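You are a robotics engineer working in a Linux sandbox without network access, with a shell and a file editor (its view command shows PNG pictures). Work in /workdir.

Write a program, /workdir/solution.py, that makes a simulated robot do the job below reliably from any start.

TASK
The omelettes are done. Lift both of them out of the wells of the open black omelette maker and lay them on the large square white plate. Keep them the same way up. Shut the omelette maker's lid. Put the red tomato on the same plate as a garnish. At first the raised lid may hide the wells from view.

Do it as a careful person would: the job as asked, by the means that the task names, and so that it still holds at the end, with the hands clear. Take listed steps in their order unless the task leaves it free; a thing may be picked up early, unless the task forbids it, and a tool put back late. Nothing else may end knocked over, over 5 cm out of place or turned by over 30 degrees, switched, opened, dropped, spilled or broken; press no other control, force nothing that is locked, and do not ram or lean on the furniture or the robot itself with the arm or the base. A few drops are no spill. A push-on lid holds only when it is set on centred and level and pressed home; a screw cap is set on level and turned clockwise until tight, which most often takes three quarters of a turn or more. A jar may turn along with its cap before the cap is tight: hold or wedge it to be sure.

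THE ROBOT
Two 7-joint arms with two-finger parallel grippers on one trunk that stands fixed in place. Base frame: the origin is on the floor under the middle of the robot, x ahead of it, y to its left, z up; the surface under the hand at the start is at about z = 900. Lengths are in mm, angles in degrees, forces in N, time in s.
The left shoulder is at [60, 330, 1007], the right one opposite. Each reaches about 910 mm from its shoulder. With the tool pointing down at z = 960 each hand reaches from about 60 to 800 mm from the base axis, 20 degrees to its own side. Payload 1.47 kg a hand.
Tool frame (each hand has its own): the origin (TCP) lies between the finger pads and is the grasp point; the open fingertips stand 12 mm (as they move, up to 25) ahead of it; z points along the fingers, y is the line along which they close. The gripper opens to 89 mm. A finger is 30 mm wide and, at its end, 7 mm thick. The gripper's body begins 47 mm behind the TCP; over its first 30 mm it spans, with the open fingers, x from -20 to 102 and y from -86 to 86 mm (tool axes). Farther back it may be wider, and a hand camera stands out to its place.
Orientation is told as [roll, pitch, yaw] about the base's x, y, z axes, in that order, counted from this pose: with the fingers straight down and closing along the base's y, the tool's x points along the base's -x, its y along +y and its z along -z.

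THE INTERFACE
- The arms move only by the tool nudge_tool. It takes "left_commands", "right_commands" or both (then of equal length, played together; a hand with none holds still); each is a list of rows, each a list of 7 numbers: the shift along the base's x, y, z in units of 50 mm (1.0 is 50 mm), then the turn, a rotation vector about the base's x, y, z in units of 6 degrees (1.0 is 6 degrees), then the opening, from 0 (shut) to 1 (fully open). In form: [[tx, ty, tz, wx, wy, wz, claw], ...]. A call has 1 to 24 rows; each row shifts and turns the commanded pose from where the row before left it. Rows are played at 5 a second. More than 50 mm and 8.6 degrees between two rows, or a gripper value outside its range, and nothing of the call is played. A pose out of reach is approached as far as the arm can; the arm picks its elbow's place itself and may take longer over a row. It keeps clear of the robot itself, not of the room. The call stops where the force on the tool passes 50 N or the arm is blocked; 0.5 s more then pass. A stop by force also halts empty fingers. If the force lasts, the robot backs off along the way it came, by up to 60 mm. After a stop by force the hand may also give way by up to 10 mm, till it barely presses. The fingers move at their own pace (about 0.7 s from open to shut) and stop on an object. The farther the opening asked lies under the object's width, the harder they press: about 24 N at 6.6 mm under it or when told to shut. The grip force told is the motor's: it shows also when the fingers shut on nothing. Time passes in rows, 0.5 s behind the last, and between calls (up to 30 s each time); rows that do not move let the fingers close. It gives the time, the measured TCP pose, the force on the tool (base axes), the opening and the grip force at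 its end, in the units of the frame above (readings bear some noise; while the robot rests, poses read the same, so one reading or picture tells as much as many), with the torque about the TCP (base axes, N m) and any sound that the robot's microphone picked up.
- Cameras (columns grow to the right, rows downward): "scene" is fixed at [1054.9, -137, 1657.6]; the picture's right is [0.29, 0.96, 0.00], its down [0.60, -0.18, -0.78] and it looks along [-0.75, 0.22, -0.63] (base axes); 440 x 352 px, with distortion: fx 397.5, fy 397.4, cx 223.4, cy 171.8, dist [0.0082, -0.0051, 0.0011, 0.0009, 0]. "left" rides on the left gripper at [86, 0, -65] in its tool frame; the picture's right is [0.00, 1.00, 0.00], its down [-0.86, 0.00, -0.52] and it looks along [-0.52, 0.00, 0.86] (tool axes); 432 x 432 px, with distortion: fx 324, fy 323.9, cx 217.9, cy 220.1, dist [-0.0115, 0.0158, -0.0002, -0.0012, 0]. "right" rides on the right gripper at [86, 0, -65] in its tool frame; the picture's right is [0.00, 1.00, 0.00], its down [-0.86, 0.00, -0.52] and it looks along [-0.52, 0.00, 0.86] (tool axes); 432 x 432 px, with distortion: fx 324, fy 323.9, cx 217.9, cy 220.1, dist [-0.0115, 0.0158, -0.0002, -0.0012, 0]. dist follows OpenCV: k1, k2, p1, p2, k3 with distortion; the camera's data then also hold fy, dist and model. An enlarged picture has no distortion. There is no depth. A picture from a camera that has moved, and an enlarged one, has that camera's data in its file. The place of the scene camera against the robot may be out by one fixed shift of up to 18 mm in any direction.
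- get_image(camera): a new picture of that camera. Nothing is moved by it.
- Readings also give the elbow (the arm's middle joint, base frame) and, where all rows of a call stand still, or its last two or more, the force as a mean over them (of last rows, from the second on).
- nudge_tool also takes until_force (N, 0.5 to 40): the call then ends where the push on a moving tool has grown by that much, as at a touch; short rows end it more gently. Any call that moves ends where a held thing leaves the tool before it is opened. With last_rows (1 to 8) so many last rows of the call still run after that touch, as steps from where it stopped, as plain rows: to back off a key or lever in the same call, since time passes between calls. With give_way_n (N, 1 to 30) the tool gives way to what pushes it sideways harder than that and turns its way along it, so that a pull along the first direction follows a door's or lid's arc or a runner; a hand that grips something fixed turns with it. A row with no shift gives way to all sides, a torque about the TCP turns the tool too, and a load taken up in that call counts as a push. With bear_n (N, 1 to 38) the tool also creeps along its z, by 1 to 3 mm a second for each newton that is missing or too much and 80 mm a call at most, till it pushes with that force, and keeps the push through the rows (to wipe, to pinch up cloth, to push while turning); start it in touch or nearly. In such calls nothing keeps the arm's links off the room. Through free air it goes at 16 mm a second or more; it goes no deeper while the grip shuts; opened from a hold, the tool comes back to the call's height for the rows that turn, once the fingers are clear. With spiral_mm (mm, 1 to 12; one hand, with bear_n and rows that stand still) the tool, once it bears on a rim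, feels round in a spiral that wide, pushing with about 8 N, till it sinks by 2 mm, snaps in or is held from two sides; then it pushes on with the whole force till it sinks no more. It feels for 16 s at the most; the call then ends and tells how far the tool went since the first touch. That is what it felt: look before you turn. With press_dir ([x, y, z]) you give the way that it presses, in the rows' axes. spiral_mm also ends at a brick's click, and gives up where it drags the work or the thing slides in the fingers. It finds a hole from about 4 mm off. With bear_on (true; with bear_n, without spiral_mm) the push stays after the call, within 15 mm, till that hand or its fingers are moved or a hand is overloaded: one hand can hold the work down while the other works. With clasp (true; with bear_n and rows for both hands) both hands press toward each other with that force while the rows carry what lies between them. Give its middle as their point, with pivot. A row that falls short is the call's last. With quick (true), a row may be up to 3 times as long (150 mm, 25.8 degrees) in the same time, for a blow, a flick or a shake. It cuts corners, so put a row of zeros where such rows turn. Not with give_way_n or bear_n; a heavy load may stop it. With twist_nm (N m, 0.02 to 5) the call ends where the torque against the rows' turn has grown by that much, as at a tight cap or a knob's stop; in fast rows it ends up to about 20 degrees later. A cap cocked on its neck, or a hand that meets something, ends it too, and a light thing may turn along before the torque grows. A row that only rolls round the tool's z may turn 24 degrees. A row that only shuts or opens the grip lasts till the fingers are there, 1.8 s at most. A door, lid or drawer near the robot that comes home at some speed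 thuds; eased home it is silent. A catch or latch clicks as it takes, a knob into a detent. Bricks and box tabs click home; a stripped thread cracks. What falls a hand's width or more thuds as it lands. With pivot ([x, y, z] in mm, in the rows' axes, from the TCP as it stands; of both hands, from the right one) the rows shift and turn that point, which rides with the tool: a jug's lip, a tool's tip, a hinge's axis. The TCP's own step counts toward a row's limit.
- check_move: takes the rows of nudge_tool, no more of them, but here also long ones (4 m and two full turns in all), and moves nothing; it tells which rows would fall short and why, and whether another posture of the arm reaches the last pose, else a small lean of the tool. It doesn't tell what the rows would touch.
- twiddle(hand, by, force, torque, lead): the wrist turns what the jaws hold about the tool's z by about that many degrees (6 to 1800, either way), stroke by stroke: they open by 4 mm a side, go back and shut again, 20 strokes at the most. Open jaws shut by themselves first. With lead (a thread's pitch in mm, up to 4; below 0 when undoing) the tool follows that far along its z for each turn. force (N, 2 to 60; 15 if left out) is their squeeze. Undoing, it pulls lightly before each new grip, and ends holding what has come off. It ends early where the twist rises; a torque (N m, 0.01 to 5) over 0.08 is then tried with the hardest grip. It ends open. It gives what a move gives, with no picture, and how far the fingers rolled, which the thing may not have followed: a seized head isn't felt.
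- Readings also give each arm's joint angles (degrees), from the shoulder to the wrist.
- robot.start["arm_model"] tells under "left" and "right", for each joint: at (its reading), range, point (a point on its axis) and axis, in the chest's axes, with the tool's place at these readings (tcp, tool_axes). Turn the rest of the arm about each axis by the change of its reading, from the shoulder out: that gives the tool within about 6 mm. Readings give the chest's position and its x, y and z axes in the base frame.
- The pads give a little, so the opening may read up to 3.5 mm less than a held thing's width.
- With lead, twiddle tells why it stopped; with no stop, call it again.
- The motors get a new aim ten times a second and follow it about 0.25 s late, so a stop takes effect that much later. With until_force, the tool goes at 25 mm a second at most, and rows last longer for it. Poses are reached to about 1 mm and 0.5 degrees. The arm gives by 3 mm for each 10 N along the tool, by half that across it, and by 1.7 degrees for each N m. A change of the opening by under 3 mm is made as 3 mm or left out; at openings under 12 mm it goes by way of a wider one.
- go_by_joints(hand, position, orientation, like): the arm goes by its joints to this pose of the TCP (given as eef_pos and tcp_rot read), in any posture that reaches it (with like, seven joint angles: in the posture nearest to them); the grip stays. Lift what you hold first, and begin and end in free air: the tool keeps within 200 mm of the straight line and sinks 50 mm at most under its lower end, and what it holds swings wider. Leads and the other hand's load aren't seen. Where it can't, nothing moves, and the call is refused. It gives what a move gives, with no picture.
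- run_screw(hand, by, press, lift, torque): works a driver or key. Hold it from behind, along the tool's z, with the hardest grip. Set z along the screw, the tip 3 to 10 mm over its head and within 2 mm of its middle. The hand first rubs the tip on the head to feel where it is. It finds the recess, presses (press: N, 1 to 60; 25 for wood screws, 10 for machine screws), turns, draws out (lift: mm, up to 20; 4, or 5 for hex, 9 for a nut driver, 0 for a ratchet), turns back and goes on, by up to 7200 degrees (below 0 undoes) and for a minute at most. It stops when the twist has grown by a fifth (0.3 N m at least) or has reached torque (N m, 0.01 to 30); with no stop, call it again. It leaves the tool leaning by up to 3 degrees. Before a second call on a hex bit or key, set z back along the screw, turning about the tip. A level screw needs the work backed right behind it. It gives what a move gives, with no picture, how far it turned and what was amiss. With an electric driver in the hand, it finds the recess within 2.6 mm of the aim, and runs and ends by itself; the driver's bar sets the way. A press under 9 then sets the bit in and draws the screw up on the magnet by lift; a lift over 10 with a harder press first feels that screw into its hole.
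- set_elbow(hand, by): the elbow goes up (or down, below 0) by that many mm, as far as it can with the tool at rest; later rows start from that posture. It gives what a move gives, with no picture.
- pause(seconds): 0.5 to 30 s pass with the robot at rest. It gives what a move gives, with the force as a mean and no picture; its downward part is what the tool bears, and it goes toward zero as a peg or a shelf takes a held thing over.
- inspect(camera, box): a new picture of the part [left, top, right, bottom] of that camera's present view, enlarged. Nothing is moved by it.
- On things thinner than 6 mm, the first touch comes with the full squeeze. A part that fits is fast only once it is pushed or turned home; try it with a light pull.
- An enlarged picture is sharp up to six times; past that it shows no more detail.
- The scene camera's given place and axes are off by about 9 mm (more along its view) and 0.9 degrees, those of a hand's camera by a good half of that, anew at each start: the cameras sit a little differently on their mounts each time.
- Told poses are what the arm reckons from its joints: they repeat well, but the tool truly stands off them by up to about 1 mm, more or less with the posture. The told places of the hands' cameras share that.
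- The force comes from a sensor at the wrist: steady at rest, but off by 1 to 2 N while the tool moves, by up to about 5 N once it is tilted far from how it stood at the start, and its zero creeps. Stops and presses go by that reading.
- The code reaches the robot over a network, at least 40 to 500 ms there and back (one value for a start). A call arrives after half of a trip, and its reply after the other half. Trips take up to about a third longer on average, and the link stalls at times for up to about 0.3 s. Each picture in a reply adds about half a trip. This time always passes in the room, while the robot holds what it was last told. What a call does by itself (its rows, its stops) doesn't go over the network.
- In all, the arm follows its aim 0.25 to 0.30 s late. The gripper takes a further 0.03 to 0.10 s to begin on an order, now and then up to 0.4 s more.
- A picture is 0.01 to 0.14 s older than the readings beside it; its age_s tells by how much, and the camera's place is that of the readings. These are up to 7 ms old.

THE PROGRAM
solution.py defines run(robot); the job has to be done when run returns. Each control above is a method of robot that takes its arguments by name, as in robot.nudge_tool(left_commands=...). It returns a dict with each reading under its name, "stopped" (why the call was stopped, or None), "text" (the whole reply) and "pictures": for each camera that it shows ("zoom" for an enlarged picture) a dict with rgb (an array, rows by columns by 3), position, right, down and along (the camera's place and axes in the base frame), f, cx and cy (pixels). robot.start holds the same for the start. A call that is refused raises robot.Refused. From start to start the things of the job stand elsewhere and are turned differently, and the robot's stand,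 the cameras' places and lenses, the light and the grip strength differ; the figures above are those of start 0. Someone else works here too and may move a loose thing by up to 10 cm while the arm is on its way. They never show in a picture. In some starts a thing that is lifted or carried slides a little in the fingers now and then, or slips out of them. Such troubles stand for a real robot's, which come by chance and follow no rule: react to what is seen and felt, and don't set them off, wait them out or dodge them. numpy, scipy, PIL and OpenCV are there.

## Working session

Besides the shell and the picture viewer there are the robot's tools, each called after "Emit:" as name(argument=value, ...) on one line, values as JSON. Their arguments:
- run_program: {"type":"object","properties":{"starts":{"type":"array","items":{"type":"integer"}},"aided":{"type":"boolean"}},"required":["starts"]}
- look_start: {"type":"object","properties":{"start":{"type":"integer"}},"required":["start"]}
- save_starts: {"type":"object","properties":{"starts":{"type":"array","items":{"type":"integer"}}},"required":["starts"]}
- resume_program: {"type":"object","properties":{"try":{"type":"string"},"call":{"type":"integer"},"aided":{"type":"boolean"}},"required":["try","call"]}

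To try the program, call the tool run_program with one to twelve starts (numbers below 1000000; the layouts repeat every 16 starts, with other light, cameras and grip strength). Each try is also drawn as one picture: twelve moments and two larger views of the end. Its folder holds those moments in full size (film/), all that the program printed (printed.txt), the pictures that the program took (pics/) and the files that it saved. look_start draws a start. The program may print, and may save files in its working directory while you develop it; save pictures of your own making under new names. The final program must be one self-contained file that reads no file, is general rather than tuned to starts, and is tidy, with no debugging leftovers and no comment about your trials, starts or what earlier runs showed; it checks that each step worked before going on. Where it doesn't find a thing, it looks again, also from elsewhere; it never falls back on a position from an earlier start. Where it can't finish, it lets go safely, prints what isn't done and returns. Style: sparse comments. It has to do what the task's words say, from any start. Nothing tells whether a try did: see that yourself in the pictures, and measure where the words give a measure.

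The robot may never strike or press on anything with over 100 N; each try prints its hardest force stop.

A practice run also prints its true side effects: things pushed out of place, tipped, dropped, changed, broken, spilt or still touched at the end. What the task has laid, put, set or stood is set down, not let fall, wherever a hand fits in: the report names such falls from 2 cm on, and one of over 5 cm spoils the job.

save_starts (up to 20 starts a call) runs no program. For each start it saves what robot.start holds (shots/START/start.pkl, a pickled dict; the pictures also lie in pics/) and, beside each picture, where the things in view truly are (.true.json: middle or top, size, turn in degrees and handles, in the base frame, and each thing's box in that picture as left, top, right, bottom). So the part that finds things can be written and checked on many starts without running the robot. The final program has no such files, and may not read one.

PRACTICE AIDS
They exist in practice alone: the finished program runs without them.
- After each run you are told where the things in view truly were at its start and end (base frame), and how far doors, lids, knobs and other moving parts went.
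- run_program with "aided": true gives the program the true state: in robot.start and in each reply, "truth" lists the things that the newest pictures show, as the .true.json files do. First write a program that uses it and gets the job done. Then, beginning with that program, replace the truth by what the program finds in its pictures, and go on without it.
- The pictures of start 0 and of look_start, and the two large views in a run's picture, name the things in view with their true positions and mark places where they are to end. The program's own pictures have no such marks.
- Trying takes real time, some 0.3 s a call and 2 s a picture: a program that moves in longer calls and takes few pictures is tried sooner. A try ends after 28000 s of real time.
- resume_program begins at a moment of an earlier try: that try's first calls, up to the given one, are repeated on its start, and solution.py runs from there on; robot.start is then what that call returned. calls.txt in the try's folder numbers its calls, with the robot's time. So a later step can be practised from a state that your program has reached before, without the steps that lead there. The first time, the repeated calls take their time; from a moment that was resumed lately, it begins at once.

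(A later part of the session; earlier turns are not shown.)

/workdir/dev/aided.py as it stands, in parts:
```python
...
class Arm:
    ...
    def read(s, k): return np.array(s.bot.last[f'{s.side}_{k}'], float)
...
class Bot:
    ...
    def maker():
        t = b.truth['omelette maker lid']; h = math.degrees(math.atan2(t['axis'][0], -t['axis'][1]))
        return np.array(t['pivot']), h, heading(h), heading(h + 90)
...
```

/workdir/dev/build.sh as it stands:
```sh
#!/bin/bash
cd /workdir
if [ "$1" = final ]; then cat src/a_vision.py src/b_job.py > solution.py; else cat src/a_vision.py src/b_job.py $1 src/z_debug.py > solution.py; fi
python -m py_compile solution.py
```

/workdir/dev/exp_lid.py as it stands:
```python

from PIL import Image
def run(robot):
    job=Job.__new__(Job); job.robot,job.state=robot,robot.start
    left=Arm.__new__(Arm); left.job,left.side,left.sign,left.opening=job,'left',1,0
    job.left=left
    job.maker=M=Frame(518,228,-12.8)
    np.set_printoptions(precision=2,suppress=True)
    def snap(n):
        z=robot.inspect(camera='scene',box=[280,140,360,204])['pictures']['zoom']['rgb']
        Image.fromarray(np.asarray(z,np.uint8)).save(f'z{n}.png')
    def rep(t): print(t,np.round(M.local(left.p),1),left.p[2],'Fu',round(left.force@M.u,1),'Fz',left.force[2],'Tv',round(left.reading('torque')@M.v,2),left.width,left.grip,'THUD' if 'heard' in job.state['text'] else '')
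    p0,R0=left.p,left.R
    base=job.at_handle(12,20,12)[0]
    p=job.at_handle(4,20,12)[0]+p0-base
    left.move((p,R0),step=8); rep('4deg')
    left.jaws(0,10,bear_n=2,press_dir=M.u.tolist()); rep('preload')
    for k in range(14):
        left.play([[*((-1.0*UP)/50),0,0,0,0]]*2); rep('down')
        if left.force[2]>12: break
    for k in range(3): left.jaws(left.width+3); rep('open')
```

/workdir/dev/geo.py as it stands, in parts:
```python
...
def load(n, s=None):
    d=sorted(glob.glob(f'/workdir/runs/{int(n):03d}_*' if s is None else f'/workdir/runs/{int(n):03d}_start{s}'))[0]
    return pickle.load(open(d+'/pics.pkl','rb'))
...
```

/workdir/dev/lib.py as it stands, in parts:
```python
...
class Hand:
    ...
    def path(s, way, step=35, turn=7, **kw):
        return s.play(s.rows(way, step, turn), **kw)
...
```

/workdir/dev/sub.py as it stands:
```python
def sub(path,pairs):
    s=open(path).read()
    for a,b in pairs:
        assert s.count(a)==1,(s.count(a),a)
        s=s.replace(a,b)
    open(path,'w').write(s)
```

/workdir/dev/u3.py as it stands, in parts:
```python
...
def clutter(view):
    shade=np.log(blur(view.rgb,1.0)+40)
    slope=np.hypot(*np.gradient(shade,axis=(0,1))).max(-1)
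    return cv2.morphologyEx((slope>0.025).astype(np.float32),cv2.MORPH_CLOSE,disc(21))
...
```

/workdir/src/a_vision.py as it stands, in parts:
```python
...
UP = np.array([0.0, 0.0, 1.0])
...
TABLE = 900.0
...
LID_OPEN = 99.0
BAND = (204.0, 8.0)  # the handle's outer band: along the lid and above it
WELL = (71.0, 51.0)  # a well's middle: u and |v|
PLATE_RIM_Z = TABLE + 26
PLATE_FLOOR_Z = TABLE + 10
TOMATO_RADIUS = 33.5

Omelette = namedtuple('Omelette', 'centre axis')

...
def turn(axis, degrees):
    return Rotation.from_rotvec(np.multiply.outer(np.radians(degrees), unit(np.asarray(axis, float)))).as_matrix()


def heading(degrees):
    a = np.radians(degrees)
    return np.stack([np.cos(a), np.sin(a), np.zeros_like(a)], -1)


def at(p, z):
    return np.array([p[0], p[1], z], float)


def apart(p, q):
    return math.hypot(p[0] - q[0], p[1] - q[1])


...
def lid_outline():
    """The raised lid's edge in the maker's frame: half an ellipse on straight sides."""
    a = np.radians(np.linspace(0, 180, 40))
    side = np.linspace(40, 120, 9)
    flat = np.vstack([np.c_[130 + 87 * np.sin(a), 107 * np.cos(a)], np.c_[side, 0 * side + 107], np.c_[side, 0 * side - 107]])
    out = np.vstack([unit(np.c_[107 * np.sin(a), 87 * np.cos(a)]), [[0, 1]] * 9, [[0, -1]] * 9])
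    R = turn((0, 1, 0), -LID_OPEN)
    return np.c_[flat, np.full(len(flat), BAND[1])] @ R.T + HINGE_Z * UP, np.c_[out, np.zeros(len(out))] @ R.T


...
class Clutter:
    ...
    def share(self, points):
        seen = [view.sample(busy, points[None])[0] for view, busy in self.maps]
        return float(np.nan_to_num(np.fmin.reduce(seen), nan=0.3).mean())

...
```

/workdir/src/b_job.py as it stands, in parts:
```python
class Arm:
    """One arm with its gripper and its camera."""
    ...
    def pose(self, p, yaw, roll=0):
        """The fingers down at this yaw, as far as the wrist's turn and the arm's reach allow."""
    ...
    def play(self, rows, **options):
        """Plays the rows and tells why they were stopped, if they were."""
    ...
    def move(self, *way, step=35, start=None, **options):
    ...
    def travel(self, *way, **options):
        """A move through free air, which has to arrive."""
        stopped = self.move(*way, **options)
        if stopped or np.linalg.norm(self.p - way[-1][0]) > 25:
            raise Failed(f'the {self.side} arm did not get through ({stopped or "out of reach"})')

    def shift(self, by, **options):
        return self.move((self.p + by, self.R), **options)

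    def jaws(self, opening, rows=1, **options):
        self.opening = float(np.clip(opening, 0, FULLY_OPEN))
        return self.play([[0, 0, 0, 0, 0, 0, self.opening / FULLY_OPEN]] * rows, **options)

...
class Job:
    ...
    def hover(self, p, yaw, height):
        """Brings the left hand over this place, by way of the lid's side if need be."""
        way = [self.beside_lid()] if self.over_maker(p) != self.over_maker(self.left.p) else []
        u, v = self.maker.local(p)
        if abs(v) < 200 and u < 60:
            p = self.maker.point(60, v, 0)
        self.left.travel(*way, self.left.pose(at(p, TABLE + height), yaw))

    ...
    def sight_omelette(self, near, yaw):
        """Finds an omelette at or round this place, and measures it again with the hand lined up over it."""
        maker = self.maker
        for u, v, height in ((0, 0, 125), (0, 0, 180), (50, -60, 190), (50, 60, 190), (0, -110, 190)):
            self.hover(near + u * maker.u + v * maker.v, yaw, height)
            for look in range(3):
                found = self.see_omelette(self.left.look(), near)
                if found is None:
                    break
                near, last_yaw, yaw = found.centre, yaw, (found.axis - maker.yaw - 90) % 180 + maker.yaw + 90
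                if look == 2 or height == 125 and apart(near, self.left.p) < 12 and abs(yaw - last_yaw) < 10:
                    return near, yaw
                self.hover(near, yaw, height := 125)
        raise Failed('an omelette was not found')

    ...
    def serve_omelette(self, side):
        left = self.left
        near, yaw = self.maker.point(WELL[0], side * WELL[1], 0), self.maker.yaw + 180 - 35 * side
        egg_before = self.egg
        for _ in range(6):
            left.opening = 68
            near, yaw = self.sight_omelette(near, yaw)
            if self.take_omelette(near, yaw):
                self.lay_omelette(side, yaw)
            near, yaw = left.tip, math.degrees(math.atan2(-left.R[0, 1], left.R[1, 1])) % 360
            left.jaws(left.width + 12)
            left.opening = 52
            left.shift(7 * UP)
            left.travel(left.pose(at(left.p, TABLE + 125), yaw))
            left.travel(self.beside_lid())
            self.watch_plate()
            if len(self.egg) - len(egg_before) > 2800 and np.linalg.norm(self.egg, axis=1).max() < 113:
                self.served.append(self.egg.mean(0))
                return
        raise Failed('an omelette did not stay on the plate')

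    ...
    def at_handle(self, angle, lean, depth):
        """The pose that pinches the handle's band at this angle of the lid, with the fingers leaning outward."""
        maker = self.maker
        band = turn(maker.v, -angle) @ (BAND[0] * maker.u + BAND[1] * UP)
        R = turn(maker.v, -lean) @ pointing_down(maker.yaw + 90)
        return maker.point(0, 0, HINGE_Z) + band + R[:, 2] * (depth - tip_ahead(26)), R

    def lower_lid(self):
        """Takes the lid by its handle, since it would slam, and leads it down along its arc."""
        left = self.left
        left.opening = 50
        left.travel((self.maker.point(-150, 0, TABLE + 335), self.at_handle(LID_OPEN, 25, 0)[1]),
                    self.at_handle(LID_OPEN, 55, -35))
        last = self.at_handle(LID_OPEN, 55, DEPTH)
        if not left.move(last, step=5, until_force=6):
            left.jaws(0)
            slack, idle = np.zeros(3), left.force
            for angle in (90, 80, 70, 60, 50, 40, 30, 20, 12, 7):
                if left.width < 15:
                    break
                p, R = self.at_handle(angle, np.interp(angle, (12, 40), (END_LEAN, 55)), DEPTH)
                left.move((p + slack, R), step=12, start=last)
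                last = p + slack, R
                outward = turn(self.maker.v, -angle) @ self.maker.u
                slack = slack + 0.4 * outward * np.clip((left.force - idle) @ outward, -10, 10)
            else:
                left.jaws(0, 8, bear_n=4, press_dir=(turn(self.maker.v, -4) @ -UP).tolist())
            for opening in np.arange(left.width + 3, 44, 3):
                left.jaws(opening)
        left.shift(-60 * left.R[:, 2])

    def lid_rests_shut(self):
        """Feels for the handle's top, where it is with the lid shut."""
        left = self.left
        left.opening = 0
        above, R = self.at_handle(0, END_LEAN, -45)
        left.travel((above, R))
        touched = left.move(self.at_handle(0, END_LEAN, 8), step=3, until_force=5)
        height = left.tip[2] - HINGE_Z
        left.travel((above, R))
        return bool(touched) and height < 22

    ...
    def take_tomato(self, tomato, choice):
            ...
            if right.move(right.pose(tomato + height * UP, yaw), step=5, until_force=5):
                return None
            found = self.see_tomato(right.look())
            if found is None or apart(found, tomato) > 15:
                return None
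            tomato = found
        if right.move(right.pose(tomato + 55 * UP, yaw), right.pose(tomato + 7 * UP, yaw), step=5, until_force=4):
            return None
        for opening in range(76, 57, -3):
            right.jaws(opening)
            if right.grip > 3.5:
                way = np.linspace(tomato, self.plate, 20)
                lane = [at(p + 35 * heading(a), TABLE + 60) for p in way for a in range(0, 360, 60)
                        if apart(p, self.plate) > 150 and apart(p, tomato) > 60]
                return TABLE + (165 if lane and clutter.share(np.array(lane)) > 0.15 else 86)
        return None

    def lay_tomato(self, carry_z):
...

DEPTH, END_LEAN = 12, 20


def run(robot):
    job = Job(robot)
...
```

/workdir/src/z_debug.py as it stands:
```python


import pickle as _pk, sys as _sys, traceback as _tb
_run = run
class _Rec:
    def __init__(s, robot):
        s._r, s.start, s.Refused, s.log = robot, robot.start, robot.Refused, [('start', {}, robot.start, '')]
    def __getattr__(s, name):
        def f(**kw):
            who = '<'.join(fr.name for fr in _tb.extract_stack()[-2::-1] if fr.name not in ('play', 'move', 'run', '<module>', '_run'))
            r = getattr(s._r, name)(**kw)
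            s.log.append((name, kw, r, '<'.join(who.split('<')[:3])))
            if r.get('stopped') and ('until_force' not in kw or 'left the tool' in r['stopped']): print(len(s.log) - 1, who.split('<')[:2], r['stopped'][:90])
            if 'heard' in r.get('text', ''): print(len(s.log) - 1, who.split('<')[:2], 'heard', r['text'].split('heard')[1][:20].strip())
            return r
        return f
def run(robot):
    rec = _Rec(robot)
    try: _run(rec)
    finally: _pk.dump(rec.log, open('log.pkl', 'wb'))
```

```bash
cd /workdir; python - <<'E'
s=open('dev/exp_lid.py').read()
i=s.index("    left.move((p,R0),step=8)")
s=s[:i]+'''    left.move((p,R0),step=8); rep('4deg')
    left.jaws(0,10,bear_n=4,press_dir=M.u.tolist()); rep('preload')
    left.jaws(left.width+3); rep('open')
    left.shift(-7*left.R[:,2],step=1); rep('back')
    left.jaws(0); rep('pinch')
    for k in range(14):
        left.play([[*((-1.0*UP)/50),0,0,0,0]]*2); rep('down')
        if left.force[2]>5: break
    for k in range(3): left.jaws(left.width+3); rep('open')
'''
open('dev/exp_lid.py','w').write(s)
E
cat src/a_vision.py src/b_job.py dev/exp_lid.py > solution.py
```

```text
(no output)
```

Emit:
resume_program(try="020_start48", call=72)

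```text
start 48: the program ran to its end; ended at 165 s after 20 calls; force stops 0; side effects: none; picture: runs/026_start48/film.png
truly, at the start (base frame, mm): omelette middle [575.0, 162.0, 948.0]; square dinner plate middle [445.0, -35.0, 915.0], turned 89.0 degrees; omelette middle [598.0, 262.0, 948.0]; omelette maker lid middle [489.0, 233.0, 1038.0], turned to 99.0 degrees (shut 0.0, open 99.0); tomato middle [389.0, -233.0, 934.0]; omelette maker switch middle [469.0, 238.0, 1032.0], turned to -11.0 degrees (shut -11.0, open 11.0); spinach leaf middle [546.0, -177.0, 979.0], turned -167.0 degrees; omelette maker middle [620.0, 204.0, 933.0], turned 77.0 degrees; spinach leaf middle [559.0, -184.0, 975.0], turned -8.0 degrees; spinach leaf middle [554.0, -203.0, 968.0], turned -20.0 degrees; spinach leaf middle [571.0, -215.0, 984.0], turned 131.0 degrees; spinach leaf middle [553.0, -179.0, 954.0], turned 68.0 degrees; spinach leaf middle [595.0, -179.0, 988.0], turned -95.0 degrees; spinach leaf middle [578.0, -153.0, 958.0], turned -119.0 degrees; spinach leaf middle [588.0, -189.0, 978.0], turned -87.0 degrees; parsley bunch middle [566.0, 443.0, 962.0], turned 90.0 degrees
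truly, at the end (base frame, mm): omelette middle [454.0, -71.0, 918.0]; square dinner plate middle [445.0, -35.0, 915.0], turned 89.0 degrees; omelette middle [456.0, 3.0, 920.0]; omelette maker lid middle [605.0, 208.0, 970.0], turned to -0.0 degrees (shut 0.0, open 99.0); tomato middle [389.0, -233.0, 934.0]; omelette maker switch middle [603.0, 208.0, 991.0], turned to -11.0 degrees (shut -11.0, open 11.0); omelette maker middle [622.0, 204.0, 932.0], turned 77.0 degrees; flat woven place mat middle [821.0, 198.0, 901.0], its own corners [[1030.0, 25.0, 901.0], [904.0, 457.0, 901.0], [614.0, 372.0, 901.0], [740.0, -60.0, 901.0]], 100% lying open; parsley sprig middle [661.0, 375.0, 941.0], turned 92.0 degrees; square cheese bowl middle [735.0, 3.0, 930.0], turned 94.0 degrees; crocheted raffia mat middle [720.0, -36.0, 902.0], its own corners [[995.0, -98.0, 902.0], [686.0, 242.0, 903.0], [450.0, 28.0, 902.0], [745.0, -300.0, 902.0]], 100% lying open; china salt spoon middle [915.0, 31.0, 916.0], turned 123.0 degrees; mushroom slice middle [866.0, -29.0, 951.0], turned 165.0 degrees; leaf-shaped mat middle [545.0, 408.0, 901.0], its own corners [[761.0, 250.0, 902.0], [696.0, 491.0, 901.0], [455.0, 595.0, 901.0], [424.0, 243.0, 901.0]], 100% lying open; mushroom slice middle [849.0, -47.0, 961.0], turned 60.0 degrees; mushroom slice middle [852.0, -48.0, 957.0], turned -15.0 degrees
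truly, parts that move: omelette maker lid turns from 0 (shut) to 99 (open) degrees: 99 at the start, -0 to 99 on the way, -0 at the end; omelette maker switch turns from -11 (shut) to 11 (open) degrees: -11 at the start, -11 to -11 on the way, -11 at the end
4deg [201.2  -0.8] 993.2 Fu 4.0 Fz 0.8 Tv 0.47 26.4 24.7 
preload [202.1  -1.1] 990.5 Fu -3.8 Fz -1.0 Tv 0.46 26.4 24.5 
open [201.3  -1.4] 989.1 Fu -2.1 Fz -2.8 Tv 0.07 29.6 1.3 
back [200.8  -1.4] 995.6 Fu -3.9 Fz -3.4 Tv 0.1 29.9 2.4 
pinch [199.5  -1.5] 995.8 Fu -6.1 Fz -0.3 Tv 0.12 27.5 24.7 
down [199.6  -1.5] 995.0 Fu -5.4 Fz -0.4 Tv 0.3 27.5 24.9 
down [199.5  -1.5] 993.5 Fu -5.0 Fz -0.3 Tv 0.51 27.5 25.1 
down [200.   -1.4] 992.0 Fu -4.9 Fz -0.5 Tv 0.54 27.5 24.9 
down [200.1  -1.3] 990.3 Fu -4.7 Fz -0.3 Tv 0.55 27.5 24.6 
down [199.9  -1.6] 988.3 Fu -3.0 Fz -0.3 Tv 0.51 27.5 25.6 
down [200.1  -1.7] 986.0 Fu -3.5 Fz -0.3 Tv 0.48 27.5 25.4 
down [200.4  -1.3] 984.8 Fu -3.1 Fz -0.4 Tv 0.49 27.5 24.8 
down [200.4  -1.4] 982.7 Fu -3.0 Fz -0.1 Tv 0.52 27.5 24.9 
down [200.5  -1.4] 982.3 Fu -3.6 Fz 1.4 Tv 0.53 27.5 25.6 
down [200.2  -1.6] 981.6 Fu -4.5 Fz 2.5 Tv 0.52 27.5 25.7 
down [201.5  -1.2] 981.9 Fu -5.1 Fz 4.7 Tv 0.38 27.5 25.6 
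down [201.6  -1.2] 981.7 Fu -4.5 Fz 6.4 Tv 0.47 27.5 25.3 
open [201.2  -1.3] 981.5 Fu 0.3 Fz -0.3 Tv 0.02 30.4 0.1 THUD
open [201.2  -1.2] 981.5 Fu 0.3 Fz -0.2 Tv 0.03 33.1 0.1 
open [201.2  -1.2] 981.5 Fu 0.3 Fz -0.3 Tv 0.03 36.5 0.0
```

```bash
cd /workdir; dev/build.sh
```

```text
(no output)
```

```bash
cd /workdir; ls runs/020_start46 runs/020_start46/pics | head -30; python - <<'E'
import glob,pickle,numpy as np
for d in sorted(glob.glob('/workdir/runs/019_start*')+glob.glob('/workdir/runs/020_start*')):
    L=pickle.load(open(d+'/log.pkl','rb'))
    P=[np.round(e[2]['right_eef_pos'][:2]).tolist() for e in L if e[0]=='nudge_tool' and e[3].startswith(('travel<take_tomato','take_tomato'))]
    print(d[-7:],P[1:])
E
```

```text
runs/020_start46:
calls.txt
film
film.png
log.pkl
pics
printed.txt
solution.py

runs/020_start46/pics:
000_left.json
000_left.png
000_right.json
000_right.png
000_scene.json
000_scene.png
002_right.json
002_right.png
005_left.json
005_left.png
007_left.json
007_left.png
010_left.json
010_left.png
013_left.json
013_left.png
018_left.json
018_left.png
037_right.json
037_right.png
start38 [[402.0, -215.0], [399.0, -215.0], [400.0, -215.0], [400.0, -215.0], [400.0, -215.0]]
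start40 [[363.0, -259.0], [364.0, -258.0], [364.0, -258.0], [363.0, -259.0], [364.0, -260.0]]
start41 [[353.0, -262.0], [354.0, -263.0], [354.0, -263.0], [353.0, -263.0], [353.0, -263.0]]
start42 [[447.0, -275.0], [449.0, -274.0], [450.0, -274.0], [448.0, -275.0], [449.0, -276.0]]
start43 [[517.0, -374.0], [517.0, -374.0], [517.0, -375.0], [517.0, -375.0], [517.0, -374.0]]
start44 [[357.0, -222.0], [358.0, -221.0], [358.0, -219.0], [358.0, -222.0], [359.0, -223.0]]
start45 [[422.0, -215.0], [423.0, -214.0], [423.0, -213.0], [424.0, -214.0], [425.0, -215.0]]
start46 [[374.0, -207.0], [371.0, -207.0], [371.0, -207.0], [371.0, -207.0], [371.0, -208.0], [315.0, -209.0], [365.0, -210.0], [365.0, -210.0], [365.0, -210.0], [363.0, -211.0], [363.0, -211.0]]
start47 [[369.0, -289.0], [370.0, -292.0], [370.0, -290.0], [369.0, -289.0], [369.0, -287.0]]
start48 [[387.0, -231.0], [390.0, -231.0], [389.0, -231.0], [389.0, -234.0], [390.0, -233.0]]
start49 [[385.0, -263.0], [385.0, -260.0], [386.0, -260.0], [387.0, -262.0], [387.0, -263.0]]
start50 [[351.0, -270.0], [351.0, -270.0], [352.0, -270.0], [352.0, -271.0], [352.0, -272.0]]
start51 [[435.0, -262.0], [440.0, -261.0], [438.0, -263.0], [438.0, -264.0], [438.0, -263.0]]
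start52 [[354.0, -224.0], [350.0, -222.0], [350.0, -222.0], [351.0, -223.0], [352.0, -222.0]]
start53 [[414.0, -266.0], [414.0, -265.0], [414.0, -265.0], [414.0, -266.0], [415.0, -266.0]]
start54 [[403.0, -216.0], [399.0, -216.0], [400.0, -216.0], [400.0, -215.0], [400.0, -216.0]]
```

```bash
cd /workdir; cp -r src src_backup_019; python - <<'E'
import sys; sys.path[:0]=['dev']
from sub import sub
sub('src/a_vision.py',[
("WELL = (71.0, 51.0)","PINCH_DEPTH = 12.0  # how far the fingertips reach past the band's middle\nLEAN_OPEN, LEAN_SHUT = 55.0, 20.0  # the fingers' outward lean on the handle\nWELL = (71.0, 51.0)"),
("TOMATO_RADIUS = 33.5\n","TOMATO_RADIUS = 33.5\nTOMATO_GRIP = 5.8  # N\n"),
("""    flat = np.vstack([np.c_[130 + 87 * np.sin(a), 107 * np.cos(a)], np.c_[side, 0 * side + 107], np.c_[side, 0 * side - 107]])
""","""    flat = np.vstack([np.c_[130 + 87 * np.sin(a), 107 * np.cos(a)], [(u, v) for v in (107, -107) for u in side]])
"""),
])
sub('src/b_job.py',[
("DEPTH, END_LEAN = 12, 20\n\n\n",""),
("""                    self.at_handle(LID_OPEN, 55, -35))
        last = self.at_handle(LID_OPEN, 55, DEPTH)
""","""                    self.at_handle(LID_OPEN, LEAN_OPEN, -35))
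        last = self.at_handle(LID_OPEN, LEAN_OPEN, PINCH_DEPTH)
"""),
("20, 12, 7):","20, 12, 6):"),
("np.interp(angle, (12, 40), (END_LEAN, 55)), DEPTH)","np.interp(angle, (12, 40), (LEAN_SHUT, LEAN_OPEN)), PINCH_DEPTH)"),
("left.jaws(0, 8, bear_n=4, press_dir=(turn(self.maker.v, -4) @ -UP).tolist())","left.shift(-30 * UP, step=2, until_force=4)"),
("self.at_handle(0, END_LEAN, -45)","self.at_handle(0, LEAN_SHUT, -45)"),
("self.at_handle(0, END_LEAN, 8)","self.at_handle(0, LEAN_SHUT, 8)"),
("""        for u, v, height in ((0, 0, 125), (0, 0, 180), (50, -60, 190), (50, 60, 190), (0, -110, 190)):
""","""        for u, v, height in ((0, 0, HOVER), (0, 0, 180), (50, -60, 190), (50, 60, 190), (0, -110, 190)):
"""),
("""                if look == 2 or height == 125 and apart(near, self.left.p) < 12 and abs(yaw - last_yaw) < 10:
                    return near, yaw
                self.hover(near, yaw, height := 125)
""","""                lined_up = height == HOVER and apart(near, self.left.p) < 12 and abs(yaw - last_yaw) < 10
                if lined_up or look == 2:
                    return near, yaw
                height = HOVER
                self.hover(near, yaw, height)
"""),
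("left.travel(left.pose(at(left.p, TABLE + 125), yaw))","left.travel(left.pose(at(left.p, TABLE + HOVER), yaw))"),
("""        for opening in range(76, 57, -3):
            right.jaws(opening)
            if right.grip > 3.5:
                way = np.linspace(tomato, self.plate, 20)
                lane = [at(p + 35 * heading(a), TABLE + 60) for p in way for a in range(0, 360, 60)
                        if apart(p, self.plate) > 150 and apart(p, tomato) > 60]
                return TABLE + (165 if lane and clutter.share(np.array(lane)) > 0.15 else 86)
        return None
""","""        if not self.close_on_tomato():
            return None
        lane = [at(p + 35 * heading(a), TABLE + 60) for p in np.linspace(tomato, self.plate, 20)
                for a in range(0, 360, 60) if apart(p, self.plate) > 150 and apart(p, tomato) > 60]
        return TABLE + (165 if lane and clutter.share(np.array(lane)) > 0.15 else 86)

    def close_on_tomato(self):
        \"\"\"Closes to a touch, then grips afresh with a set force, since the jaws make no small steps.\"\"\"
        right = self.right
        for opening in range(76, 57, -3):
            right.jaws(opening)
            if right.grip > 1:
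                missing = TOMATO_GRIP - right.grip
                right.jaws(opening + 4)
                right.jaws(opening - missing / 1.75)
                return right.grip > 3
        return False
"""),
("""        stopped = self.move(*way, **options)
        if stopped or np""","""        stopped = self.move(*way, **options)
        if stopped and 'left the tool' in stopped:
            stopped = self.move(*way, **options)
        if stopped or np"""),
])
sub('src/a_vision.py',[("PLATE_RIM_Z = TABLE + 26","HOVER = 125.0  # the height from which an omelette is measured\nPLATE_RIM_Z = TABLE + 26")])
E
cat > dev/inject.py <<'E'


import sys as _s
# (function, n-th move in it, fraction of the way) chosen by the start's right-hand place
PLAN = @PLAN@
_move = Arm.move
_seen = {}
_todo = None
def _inj(self, *way, **kw):
    global _todo
    if _todo is None: _todo = [list(p) for p in PLAN]
    who = _s._getframe(1).f_code.co_name
    holding = self.grip > 0.9
    if holding: _seen[who] = _seen.get(who, 0) + 1
    for t in _todo:
        if holding and t[0] == who and t[1] == _seen[who]:
            p, R = self.p, self.R
            q, Q = way[-1]
            f = t[2]
            S = Rotation.from_rotvec(f * Rotation.from_matrix(Q @ R.T).as_rotvec()).as_matrix() @ R
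            _move(self, (p + f * (q - p), S), step=kw.get('step', 35))
            o = self.opening
            self.jaws(o + 22, 2); self.jaws(o)
            print('INJECTED', t, self.p.round(), self.grip)
            return 'stopped: the held thing left the tool'
    return _move(self, *way, **kw)
Arm.move = _inj
E
cat > dev/inj.sh <<'E'
#!/bin/bash
sed "s/@PLAN@/$1/" /workdir/dev/inject.py > /tmp/inj.py; /workdir/dev/build.sh /tmp/inj.py
E
chmod +x dev/inj.sh; dev/inj.sh "[('take_omelette',1,0.9),('lay_omelette',4,0.75),('lay_tomato',2,0.45),('lower_lid',4,0.5)]"; awk 'length>120' src/*.py | head
```

```text
            who = '<'.join(fr.name for fr in _tb.extract_stack()[-2::-1] if fr.name not in ('play', 'move', 'run', '<module>', '_run'))
            if r.get('stopped') and ('until_force' not in kw or 'left the tool' in r['stopped']): print(len(s.log) - 1, who.split('<')[:2], r['stopped'][:90])
            if 'heard' in r.get('text', ''): print(len(s.log) - 1, who.split('<')[:2], 'heard', r['text'].split('heard')[1][:20].strip())
```

Emit:
run_program(starts=[45,48])

```text
start 45: the program ran to its end; ended at 249 s after 134 calls; force stops 0; side effects: tomato was let fall 4 cm into its place; picture: runs/027_start45/film.png
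truly, at the start (base frame, mm): omelette middle [625.0, 162.0, 948.0]; square dinner plate middle [496.0, -35.0, 915.0], turned 89.0 degrees; omelette middle [648.0, 262.0, 948.0]; omelette maker lid middle [539.0, 233.0, 1038.0], turned to 99.0 degrees (shut 0.0, open 99.0); tomato middle [425.0, -215.0, 934.0]; omelette maker switch middle [519.0, 238.0, 1032.0], turned to -11.0 degrees (shut -11.0, open 11.0); spinach leaf middle [596.0, -177.0, 979.0], turned -167.0 degrees; spinach leaf middle [609.0, -184.0, 975.0], turned -8.0 degrees
truly, at the end (base frame, mm): omelette middle [511.0, -72.0, 919.0]; square dinner plate middle [496.0, -35.0, 915.0], turned 89.0 degrees; omelette middle [519.0, 3.0, 920.0]; omelette maker lid middle [654.0, 212.0, 970.0], turned to -0.0 degrees (shut 0.0, open 99.0); tomato middle [455.0, -32.0, 941.0]; omelette maker switch middle [652.0, 212.0, 991.0], turned to -11.0 degrees (shut -11.0, open 11.0); parsley bunch middle [616.0, 443.0, 962.0], turned 90.0 degrees; small whisk middle [477.0, -379.0, 982.0], turned 91.0 degrees; leaf-shaped mat middle [595.0, 408.0, 901.0], its own corners [[811.0, 250.0, 902.0], [746.0, 491.0, 901.0], [505.0, 595.0, 901.0], [474.0, 243.0, 901.0]], 100% lying open; omelette maker cord middle [522.0, 528.0, 917.0]; measuring jug middle [496.0, -365.0, 941.0], turned -112.0 degrees; omelette maker middle [671.0, 208.0, 932.0], turned 78.0 degrees; spinach leaf middle [596.0, -177.0, 979.0], turned -167.0 degrees; spinach leaf middle [621.0, -215.0, 984.0], turned 131.0 degrees; spinach leaf middle [604.0, -203.0, 968.0], turned -20.0 degrees; spinach leaf middle [609.0, -184.0, 975.0], turned -8.0 degrees
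truly, parts that move: omelette maker lid turns from 0 (shut) to 99 (open) degrees: 99 at the start, -0 to 99 on the way, -0 at the end; omelette maker switch turns from -11 (shut) to 11 (open) degrees: -11 at the start, -11 to -11 on the way, -11 at the end
INJECTED ['take_omelette', 1, 0.9] [628. 162. 991.] 0.1
INJECTED ['lay_omelette', 4, 0.75] [536.  18. 978.] 0.0
INJECTED ['lower_lid', 4, 0.5] [ 635.  210. 1149.] 27.2
96 ['jaws', 'lower_lid'] heard : thud
INJECTED ['lay_tomato', 2, 0.45] [ 437. -135.  986.] 0.0
Both omelettes and the tomato are on the plate, and the lid is shut.

start 48: the program ran to its end; ended at 244 s after 135 calls; force stops 0; side effects: none; picture: runs/027_start48/film.png
truly, at the start (base frame, mm): omelette middle [575.0, 162.0, 948.0]; square dinner plate middle [445.0, -35.0, 915.0], turned 89.0 degrees; omelette middle [598.0, 262.0, 948.0]; omelette maker lid middle [489.0, 233.0, 1038.0], turned to 99.0 degrees (shut 0.0, open 99.0); tomato middle [389.0, -233.0, 934.0]; omelette maker switch middle [469.0, 238.0, 1032.0], turned to -11.0 degrees (shut -11.0, open 11.0); spinach leaf middle [546.0, -177.0, 979.0], turned -167.0 degrees; omelette maker middle [620.0, 204.0, 933.0], turned 77.0 degrees; spinach leaf middle [559.0, -184.0, 975.0], turned -8.0 degrees; spinach leaf middle [554.0, -203.0, 968.0], turned -20.0 degrees; spinach leaf middle [571.0, -215.0, 984.0], turned 131.0 degrees; spinach leaf middle [553.0, -179.0, 954.0], turned 68.0 degrees; spinach leaf middle [595.0, -179.0, 988.0], turned -95.0 degrees; spinach leaf middle [578.0, -153.0, 958.0], turned -119.0 degrees; spinach leaf middle [588.0, -189.0, 978.0], turned -87.0 degrees; parsley bunch middle [566.0, 443.0, 962.0], turned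 90.0 degrees
truly, at the end (base frame, mm): omelette middle [458.0, -71.0, 919.0]; square dinner plate middle [445.0, -35.0, 915.0], turned 89.0 degrees; omelette middle [465.0, 4.0, 920.0]; omelette maker lid middle [603.0, 210.0, 970.0], turned to -0.0 degrees (shut 0.0, open 99.0); tomato middle [393.0, -46.0, 941.0]; omelette maker switch middle [601.0, 211.0, 991.0], turned to -11.0 degrees (shut -11.0, open 11.0); parsley bunch middle [566.0, 443.0, 962.0], turned 90.0 degrees; small whisk middle [427.0, -379.0, 982.0], turned 91.0 degrees; leaf-shaped mat middle [545.0, 408.0, 901.0], its own corners [[761.0, 250.0, 902.0], [696.0, 491.0, 901.0], [455.0, 595.0, 901.0], [424.0, 243.0, 901.0]], 100% lying open; omelette maker cord middle [472.0, 528.0, 917.0]; omelette maker middle [620.0, 206.0, 932.0], turned 78.0 degrees; measuring jug middle [446.0, -365.0, 941.0], turned -112.0 degrees; spinach leaf middle [546.0, -177.0, 979.0], turned -167.0 degrees; spinach leaf middle [571.0, -215.0, 984.0], turned 131.0 degrees; spinach leaf middle [554.0, -203.0, 968.0], turned -20.0 degrees; spinach leaf middle [559.0, -184.0, 975.0], turned -8.0 degrees
truly, parts that move: omelette maker lid turns from 0 (shut) to 99 (open) degrees: 99 at the start, -0 to 99 on the way, -0 at the end; omelette maker switch turns from -11 (shut) to 11 (open) degrees: -11 at the start, -11 to -11 on the way, -11 at the end
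INJECTED ['take_omelette', 1, 0.9] [579. 164. 992.] 0.0
INJECTED ['lay_omelette', 4, 0.75] [483.  21. 978.] 0.1
INJECTED ['lower_lid', 4, 0.5] [ 582.  211. 1150.] 25.0
98 ['jaws', 'lower_lid'] heard : thud
INJECTED ['lay_tomato', 2, 0.45] [ 394. -143.  986.] 0.2
Both omelettes and the tomato are on the plate, and the lid is shut.
```

```bash
cd /workdir; sed -i 's/self.jaws(o + 22, 2)/self.jaws(self.width + 22, 2)/; s/if _todo is None: _todo = \[list(p) for p in PLAN\]/if _todo is None: _todo = PLAN(np.random.default_rng(int(abs(self.job.robot.start["left_eef_pos"][0] * 1000 + self.job.robot.start["right_eef_pos"][1] * 10))))/' dev/inject.py
dev/inj.sh "lambda r: [('lay_omelette',int(r.choice([1,1,2,3,3,3,4])),round(r.uniform(0.25,1),2)),('lay_tomato',2,round(r.uniform(0.1,0.4),2)),('lower_lid',int(r.integers(1,7)),0.5)]"
```

```text
(no output)
```

Emit:
run_program(starts=[46,47,49,50,51,52])

```text
start 46: the program ran to its end; ended at 282 s after 142 calls; force stops 0; side effects: none; picture: runs/028_start46/film.png
truly, at the start (base frame, mm): omelette middle [575.0, 162.0, 948.0]; square dinner plate middle [450.0, -35.0, 915.0], turned 87.0 degrees; omelette middle [598.0, 262.0, 948.0]; omelette maker lid middle [489.0, 233.0, 1038.0], turned to 99.0 degrees (shut 0.0, open 99.0); tomato middle [372.0, -207.0, 934.0]; omelette maker switch middle [469.0, 238.0, 1032.0], turned to -11.0 degrees (shut -11.0, open 11.0); spinach leaf middle [546.0, -177.0, 979.0], turned -167.0 degrees; spinach leaf middle [559.0, -184.0, 975.0], turned -8.0 degrees; spinach leaf middle [564.0, -185.0, 970.0], turned -38.0 degrees; spinach leaf middle [554.0, -203.0, 968.0], turned -20.0 degrees; spinach leaf middle [553.0, -179.0, 954.0], turned 68.0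 degrees; spinach leaf middle [571.0, -215.0, 984.0], turned 131.0 degrees; spinach leaf middle [595.0, -179.0, 988.0], turned -95.0 degrees; spinach leaf middle [578.0, -153.0, 958.0], turned -119.0 degrees; spinach leaf middle [588.0, -189.0, 978.0], turned -87.0 degrees; spinach leaf middle [598.0, -159.0, 971.0], turned 100.0 degrees
truly, at the end (base frame, mm): omelette middle [467.0, -71.0, 919.0]; square dinner plate middle [451.0, -34.0, 915.0], turned 87.0 degrees; omelette middle [479.0, -3.0, 920.0]; omelette maker lid middle [610.0, 210.0, 970.0], turned to -0.0 degrees (shut 0.0, open 99.0); tomato middle [372.0, -207.0, 934.0]; omelette maker switch middle [608.0, 211.0, 991.0], turned to -11.0 degrees (shut -11.0, open 11.0); small whisk middle [427.0, -379.0, 982.0], turned 91.0 degrees; omelette maker middle [627.0, 206.0, 932.0], turned 78.0 degrees; measuring jug middle [446.0, -365.0, 941.0], turned -112.0 degrees; spinach leaf middle [546.0, -177.0, 979.0], turned -167.0 degrees; spinach leaf middle [571.0, -215.0, 984.0], turned 131.0 degrees; spinach leaf middle [554.0, -203.0, 968.0], turned -20.0 degrees; spinach leaf middle [559.0, -184.0, 975.0], turned -8.0 degrees; spinach leaf middle [553.0, -179.0, 954.0], turned 68.0 degrees; parsley bunch middle [566.0, 443.0, 962.0], turned 90.0 degrees; spinach leaf middle [566.0, -230.0, 958.0], turned 164.0 degrees
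truly, parts that move: omelette maker lid turns from 0 (shut) to 99 (open) degrees: 99 at the start, -0 to 99 on the way, -0 at the end; omelette maker switch turns from -11 (shut) to 11 (open) degrees: -11 at the start, -11 to -11 on the way, -11 at the end
INJECTED ('lay_omelette', 3, 0.62) [577. 149. 997.] 0.0
91 ['jaws', '_inj'] heard : thud
INJECTED ('lower_lid', 4, 0.5) [ 582.  213. 1148.] 17.9
Stopped: the lid did not come to rest shut. Not done: shutting the lid; putting the tomato on the plate.

start 47: the program ran to its end; ended at 71 s after 47 calls; force stops 0; side effects: none; picture: runs/028_start47/film.png
truly, at the start (base frame, mm): omelette middle [575.0, 112.0, 948.0]; square dinner plate middle [445.0, -85.0, 915.0], turned 89.0 degrees; omelette middle [598.0, 212.0, 948.0]; omelette maker lid middle [489.0, 183.0, 1038.0], turned to 99.0 degrees (shut 0.0, open 99.0); tomato middle [370.0, -290.0, 934.0]; omelette maker switch middle [469.0, 188.0, 1032.0], turned to -11.0 degrees (shut -11.0, open 11.0); omelette maker middle [620.0, 154.0, 933.0], turned 77.0 degrees; spinach leaf middle [546.0, -227.0, 979.0], turned -167.0 degrees; parsley bunch middle [566.0, 393.0, 962.0], turned 90.0 degrees; spinach leaf middle [559.0, -234.0, 975.0], turned -8.0 degrees; spinach leaf middle [564.0, -235.0, 970.0], turned -38.0 degrees; spinach leaf middle [553.0, -229.0, 954.0], turned 68.0 degrees; spinach leaf middle [554.0, -253.0, 968.0], turned -20.0 degrees; spinach leaf middle [595.0, -229.0, 988.0], turned -95.0 degrees; spinach leaf middle [571.0, -265.0, 984.0], turned 131.0 degrees; spinach leaf middle [578.0, -203.0, 958.0], turned -119.0 degrees
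truly, at the end (base frame, mm): omelette middle [578.0, 26.0, 914.0]; square dinner plate middle [445.0, -85.0, 915.0], turned 89.0 degrees; omelette middle [598.0, 212.0, 948.0]; omelette maker lid middle [489.0, 183.0, 1038.0], turned to 99.0 degrees (shut 0.0, open 99.0); tomato middle [370.0, -290.0, 934.0]; spinach leaf middle [598.0, -194.0, 967.0], turned -65.0 degrees; spinach leaf middle [606.0, -206.0, 975.0], turned 150.0 degrees; spinach leaf middle [598.0, -209.0, 971.0], turned 100.0 degrees; spinach leaf middle [578.0, -203.0, 958.0], turned -119.0 degrees; spinach leaf middle [595.0, -229.0, 988.0], turned -95.0 degrees; spinach leaf middle [546.0, -227.0, 979.0], turned -167.0 degrees; spinach leaf middle [559.0, -234.0, 975.0], turned -8.0 degrees; spinach leaf middle [588.0, -239.0, 978.0], turned -87.0 degrees; spinach leaf middle [564.0, -235.0, 970.0], turned -38.0 degrees; spinach leaf middle [609.0, -206.0, 948.0], turned -23.0 degrees; spinach leaf middle [553.0, -229.0, 954.0], turned 68.0 degrees
truly, parts that move: omelette maker lid turns from 0 (shut) to 99 (open) degrees: 99 at the start, 99 to 99 on the way, 99 at the end; omelette maker switch turns from -11 (shut) to 11 (open) degrees: -11 at the start, -11 to -11 on the way, -11 at the end
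INJECTED ('lay_omelette', 1, 0.88) [565.  41. 995.] 0.0
Stopped: an omelette was not found. Not done: laying both omelettes on the plate; shutting the lid; putting the tomato on the plate.

start 49: the program ran to its end; ended at 232 s after 133 calls; force stops 0; side effects: none; picture: runs/028_start49/film.png
truly, at the start (base frame, mm): omelette middle [575.0, 112.0, 948.0]; square dinner plate middle [446.0, -84.0, 915.0], turned 89.0 degrees; omelette middle [598.0, 212.0, 948.0]; omelette maker lid middle [489.0, 184.0, 1038.0], turned to 99.0 degrees (shut 0.0, open 99.0); tomato middle [387.0, -262.0, 934.0]; omelette maker switch middle [469.0, 188.0, 1032.0], turned to -11.0 degrees (shut -11.0, open 11.0); spinach leaf middle [546.0, -227.0, 979.0], turned -167.0 degrees; omelette maker middle [620.0, 154.0, 933.0], turned 77.0 degrees; spinach leaf middle [559.0, -234.0, 975.0], turned -8.0 degrees; spinach leaf middle [564.0, -235.0, 970.0], turned -38.0 degrees; spinach leaf middle [553.0, -229.0, 954.0], turned 68.0 degrees; spinach leaf middle [554.0, -253.0, 968.0], turned -20.0 degrees; spinach leaf middle [578.0, -203.0, 958.0], turned -119.0 degrees; parsley bunch middle [565.0, 393.0, 962.0], turned 90.0 degrees; spinach leaf middle [595.0, -229.0, 988.0], turned -95.0 degrees; spinach leaf middle [571.0, -265.0, 984.0], turned 131.0 degrees
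truly, at the end (base frame, mm): omelette middle [463.0, -125.0, 919.0]; square dinner plate middle [446.0, -85.0, 915.0], turned 89.0 degrees; omelette middle [462.0, -52.0, 919.0]; omelette maker lid middle [607.0, 160.0, 970.0], turned to -0.0 degrees (shut 0.0, open 99.0); tomato middle [387.0, -262.0, 934.0]; small whisk middle [427.0, -429.0, 982.0], turned 91.0 degrees; parsley bunch middle [565.0, 393.0, 962.0], turned 90.0 degrees; omelette maker switch middle [605.0, 161.0, 991.0], turned to -11.0 degrees (shut -11.0, open 11.0); measuring jug middle [447.0, -415.0, 941.0], turned -112.0 degrees; spinach leaf middle [546.0, -227.0, 979.0], turned -167.0 degrees; omelette maker cord middle [473.0, 478.0, 917.0]; leaf-shaped mat middle [546.0, 358.0, 901.0], its own corners [[761.0, 201.0, 902.0], [696.0, 441.0, 901.0], [455.0, 544.0, 901.0], [426.0, 192.0, 901.0]], 100% lying open; spinach leaf middle [571.0, -265.0, 984.0], turned 131.0 degrees; spinach leaf middle [554.0, -253.0, 968.0], turned -20.0 degrees; spinach leaf middle [559.0, -234.0, 975.0], turned -8.0 degrees; omelette maker middle [624.0, 156.0, 932.0], turned 77.0 degrees
truly, parts that move: omelette maker lid turns from 0 (shut) to 99 (open) degrees: 99 at the start, -0 to 99 on the way, -0 at the end; omelette maker switch turns from -11 (shut) to 11 (open) degrees: -11 at the start, -11 to -11 on the way, -11 at the end
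22 ['jaws', 'take_omelette'] stopped in row 1 (left hand): the held thing left the tool; the commanded pose is now the 
INJECTED ('lay_omelette', 1, 0.45) [571.  76. 994.] 0.0
94 ['jaws', '_inj'] heard : thud
INJECTED ('lower_lid', 4, 0.5) [ 586.  166. 1150.] 21.2
Stopped: the lid did not come to rest shut. Not done: shutting the lid; putting the tomato on the plate.

start 50: the program ran to its end; ended at 91 s after 45 calls; force stops 0; side effects: none; picture: runs/028_start50/film.png
truly, at the start (base frame, mm): omelette middle [575.0, 112.0, 948.0]; square dinner plate middle [446.0, -84.0, 915.0], turned 89.0 degrees; omelette middle [598.0, 212.0, 948.0]; omelette maker lid middle [489.0, 184.0, 1038.0], turned to 99.0 degrees (shut 0.0, open 99.0); tomato middle [352.0, -271.0, 934.0]; omelette maker switch middle [469.0, 188.0, 1032.0], turned to -11.0 degrees (shut -11.0, open 11.0); spinach leaf middle [546.0, -227.0, 979.0], turned -167.0 degrees; spinach leaf middle [559.0, -234.0, 975.0], turned -8.0 degrees; spinach leaf middle [564.0, -235.0, 970.0], turned -38.0 degrees; spinach leaf middle [553.0, -229.0, 954.0], turned 68.0 degrees; spinach leaf middle [554.0, -253.0, 968.0], turned -20.0 degrees; spinach leaf middle [571.0, -265.0, 984.0], turned 131.0 degrees; spinach leaf middle [595.0, -229.0, 988.0], turned -95.0 degrees; spinach leaf middle [578.0, -203.0, 958.0], turned -119.0 degrees; spinach leaf middle [588.0, -239.0, 978.0], turned -87.0 degrees; spinach leaf middle [599.0, -209.0, 971.0], turned 100.0 degrees
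truly, at the end (base frame, mm): omelette middle [601.0, 46.0, 913.0]; square dinner plate middle [446.0, -84.0, 915.0], turned 89.0 degrees; omelette middle [598.0, 212.0, 948.0]; omelette maker lid middle [489.0, 184.0, 1038.0], turned to 99.0 degrees (shut 0.0, open 99.0); tomato middle [352.0, -271.0, 934.0]; spinach leaf middle [598.0, -194.0, 967.0], turned -65.0 degrees; spinach leaf middle [606.0, -206.0, 975.0], turned 150.0 degrees; spinach leaf middle [578.0, -203.0, 958.0], turned -119.0 degrees; spinach leaf middle [599.0, -209.0, 971.0], turned 100.0 degrees; spinach leaf middle [546.0, -227.0, 979.0], turned -167.0 degrees; spinach leaf middle [595.0, -229.0, 988.0], turned -95.0 degrees; spinach leaf middle [559.0, -234.0, 975.0], turned -8.0 degrees; spinach leaf middle [609.0, -205.0, 948.0], turned -23.0 degrees; spinach leaf middle [564.0, -235.0, 970.0], turned -38.0 degrees; spinach leaf middle [553.0, -229.0, 954.0], turned 68.0 degrees; spinach leaf middle [588.0, -239.0, 978.0], turned -87.0 degrees
truly, parts that move: omelette maker lid turns from 0 (shut) to 99 (open) degrees: 99 at the start, 99 to 99 on the way, 99 at the end; omelette maker switch turns from -11 (shut) to 11 (open) degrees: -11 at the start, -11 to -11 on the way, -11 at the end
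INJECTED ('lay_omelette', 1, 0.58) [569.  65. 995.] 0.3
Stopped: an omelette was not found. Not done: laying both omelettes on the plate; shutting the lid; putting the tomato on the plate.

start 51: the program ran to its end; ended at 252 s after 161 calls; force stops 0; side effects: none; picture: runs/028_start51/film.png
truly, at the start (base frame, mm): omelette middle [625.0, 112.0, 948.0]; square dinner plate middle [496.0, -84.0, 915.0], turned 89.0 degrees; omelette middle [648.0, 212.0, 948.0]; omelette maker lid middle [539.0, 183.0, 1038.0], turned to 99.0 degrees (shut 0.0, open 99.0); tomato middle [438.0, -264.0, 934.0]; omelette maker switch middle [519.0, 188.0, 1032.0], turned to -11.0 degrees (shut -11.0, open 11.0); spinach leaf middle [596.0, -227.0, 979.0], turned -167.0 degrees; omelette maker middle [670.0, 154.0, 933.0], turned 77.0 degrees; spinach leaf middle [609.0, -234.0, 975.0], turned -8.0 degrees
truly, at the end (base frame, mm): omelette middle [507.0, -119.0, 918.0]; square dinner plate middle [496.0, -84.0, 915.0], turned 90.0 degrees; omelette middle [515.0, -50.0, 919.0]; omelette maker lid middle [650.0, 161.0, 970.0], turned to -0.0 degrees (shut 0.0, open 99.0); tomato middle [445.0, -93.0, 941.0]; omelette maker switch middle [648.0, 161.0, 991.0], turned to -11.0 degrees (shut -11.0, open 11.0); parsley bunch middle [615.0, 393.0, 962.0], turned 90.0 degrees; small whisk middle [477.0, -429.0, 982.0], turned 91.0 degrees; leaf-shaped mat middle [594.0, 359.0, 901.0], its own corners [[807.0, 199.0, 902.0], [746.0, 440.0, 901.0], [505.0, 545.0, 901.0], [473.0, 194.0, 901.0]], 100% lying open; omelette maker middle [667.0, 157.0, 932.0], turned 77.0 degrees; omelette maker cord middle [520.0, 479.0, 917.0]; measuring jug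 middle [496.0, -415.0, 941.0], turned -112.0 degrees; spinach leaf middle [596.0, -227.0, 979.0], turned -167.0 degrees; spinach leaf middle [621.0, -265.0, 984.0], turned 131.0 degrees; spinach leaf middle [604.0, -253.0, 968.0], turned -20.0 degrees; spinach leaf middle [609.0, -234.0, 975.0], turned -8.0 degrees
truly, parts that move: omelette maker lid turns from 0 (shut) to 99 (open) degrees: 99 at the start, -0 to 99 on the way, -0 at the end; omelette maker switch turns from -11 (shut) to 11 (open) degrees: -11 at the start, -11 to -11 on the way, -11 at the end
INJECTED ('lay_omelette', 3, 0.65) [624.  92. 994.] 0.0
INJECTED ('lower_lid', 3, 0.5) [ 602.  170. 1160.] 24.8
102 ['jaws', 'lower_lid'] heard : thud
INJECTED ('lay_tomato', 2, 0.32) [ 440. -206.  986.] 0.1
Both omelettes and the tomato are on the plate, and the lid is shut.

start 52: the program ran to its end; ended at 276 s after 169 calls; force stops 0; side effects: none; picture: runs/028_start52/film.png
truly, at the start (base frame, mm): omelette middle [575.0, 162.0, 948.0]; square dinner plate middle [446.0, -34.0, 915.0], turned 89.0 degrees; omelette middle [598.0, 262.0, 948.0]; omelette maker lid middle [489.0, 234.0, 1038.0], turned to 99.0 degrees (shut 0.0, open 99.0); tomato middle [352.0, -222.0, 934.0]; omelette maker switch middle [469.0, 238.0, 1032.0], turned to -11.0 degrees (shut -11.0, open 11.0); spinach leaf middle [546.0, -177.0, 979.0], turned -167.0 degrees; spinach leaf middle [559.0, -184.0, 975.0], turned -8.0 degrees; spinach leaf middle [554.0, -203.0, 968.0], turned -20.0 degrees; spinach leaf middle [564.0, -185.0, 970.0], turned -38.0 degrees; spinach leaf middle [571.0, -215.0, 984.0], turned 131.0 degrees; spinach leaf middle [553.0, -179.0, 954.0], turned 68.0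 degrees; spinach leaf middle [595.0, -179.0, 988.0], turned -95.0 degrees; spinach leaf middle [578.0, -153.0, 958.0], turned -119.0 degrees; spinach leaf middle [588.0, -189.0, 978.0], turned -87.0 degrees; spinach leaf middle [599.0, -159.0, 971.0], turned 100.0 degrees
truly, at the end (base frame, mm): omelette middle [463.0, -75.0, 919.0]; square dinner plate middle [445.0, -35.0, 915.0], turned 88.0 degrees; omelette middle [463.0, -2.0, 919.0]; omelette maker lid middle [604.0, 212.0, 970.0], turned to -0.0 degrees (shut 0.0, open 99.0); tomato middle [401.0, -47.0, 943.0]; omelette maker switch middle [602.0, 212.0, 991.0], turned to -11.0 degrees (shut -11.0, open 11.0); small whisk middle [427.0, -379.0, 982.0], turned 91.0 degrees; parsley bunch middle [565.0, 443.0, 962.0], turned 90.0 degrees; measuring jug middle [447.0, -365.0, 941.0], turned -112.0 degrees; leaf-shaped mat middle [545.0, 408.0, 901.0], its own corners [[761.0, 250.0, 902.0], [696.0, 491.0, 901.0], [455.0, 595.0, 901.0], [424.0, 243.0, 901.0]], 100% lying open; omelette maker cord middle [471.0, 527.0, 917.0]; omelette maker middle [621.0, 208.0, 932.0], turned 79.0 degrees; spinach leaf middle [546.0, -177.0, 979.0], turned -167.0 degrees; spinach leaf middle [571.0, -215.0, 984.0], turned 131.0 degrees; spinach leaf middle [554.0, -203.0, 968.0], turned -20.0 degrees; spinach leaf middle [559.0, -184.0, 975.0], turned -8.0 degrees
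truly, parts that move: omelette maker lid turns from 0 (shut) to 99 (open) degrees: 99 at the start, -0 to 99 on the way, -0 at the end; omelette maker switch turns from -11 (shut) to 11 (open) degrees: -11 at the start, -11 to -11 on the way, -11 at the end
INJECTED ('lay_omelette', 2, 0.37) [527.  23. 986.] 0.1
INJECTED ('lower_lid', 2, 0.5) [ 519.  228. 1161.] 20.7
106 ['jaws', 'lower_lid'] heard : thud
INJECTED ('lay_tomato', 2, 0.38) [ 370. -154.  986.] 0.0
Both omelettes and the tomato are on the plate, and the lid is shut.
```

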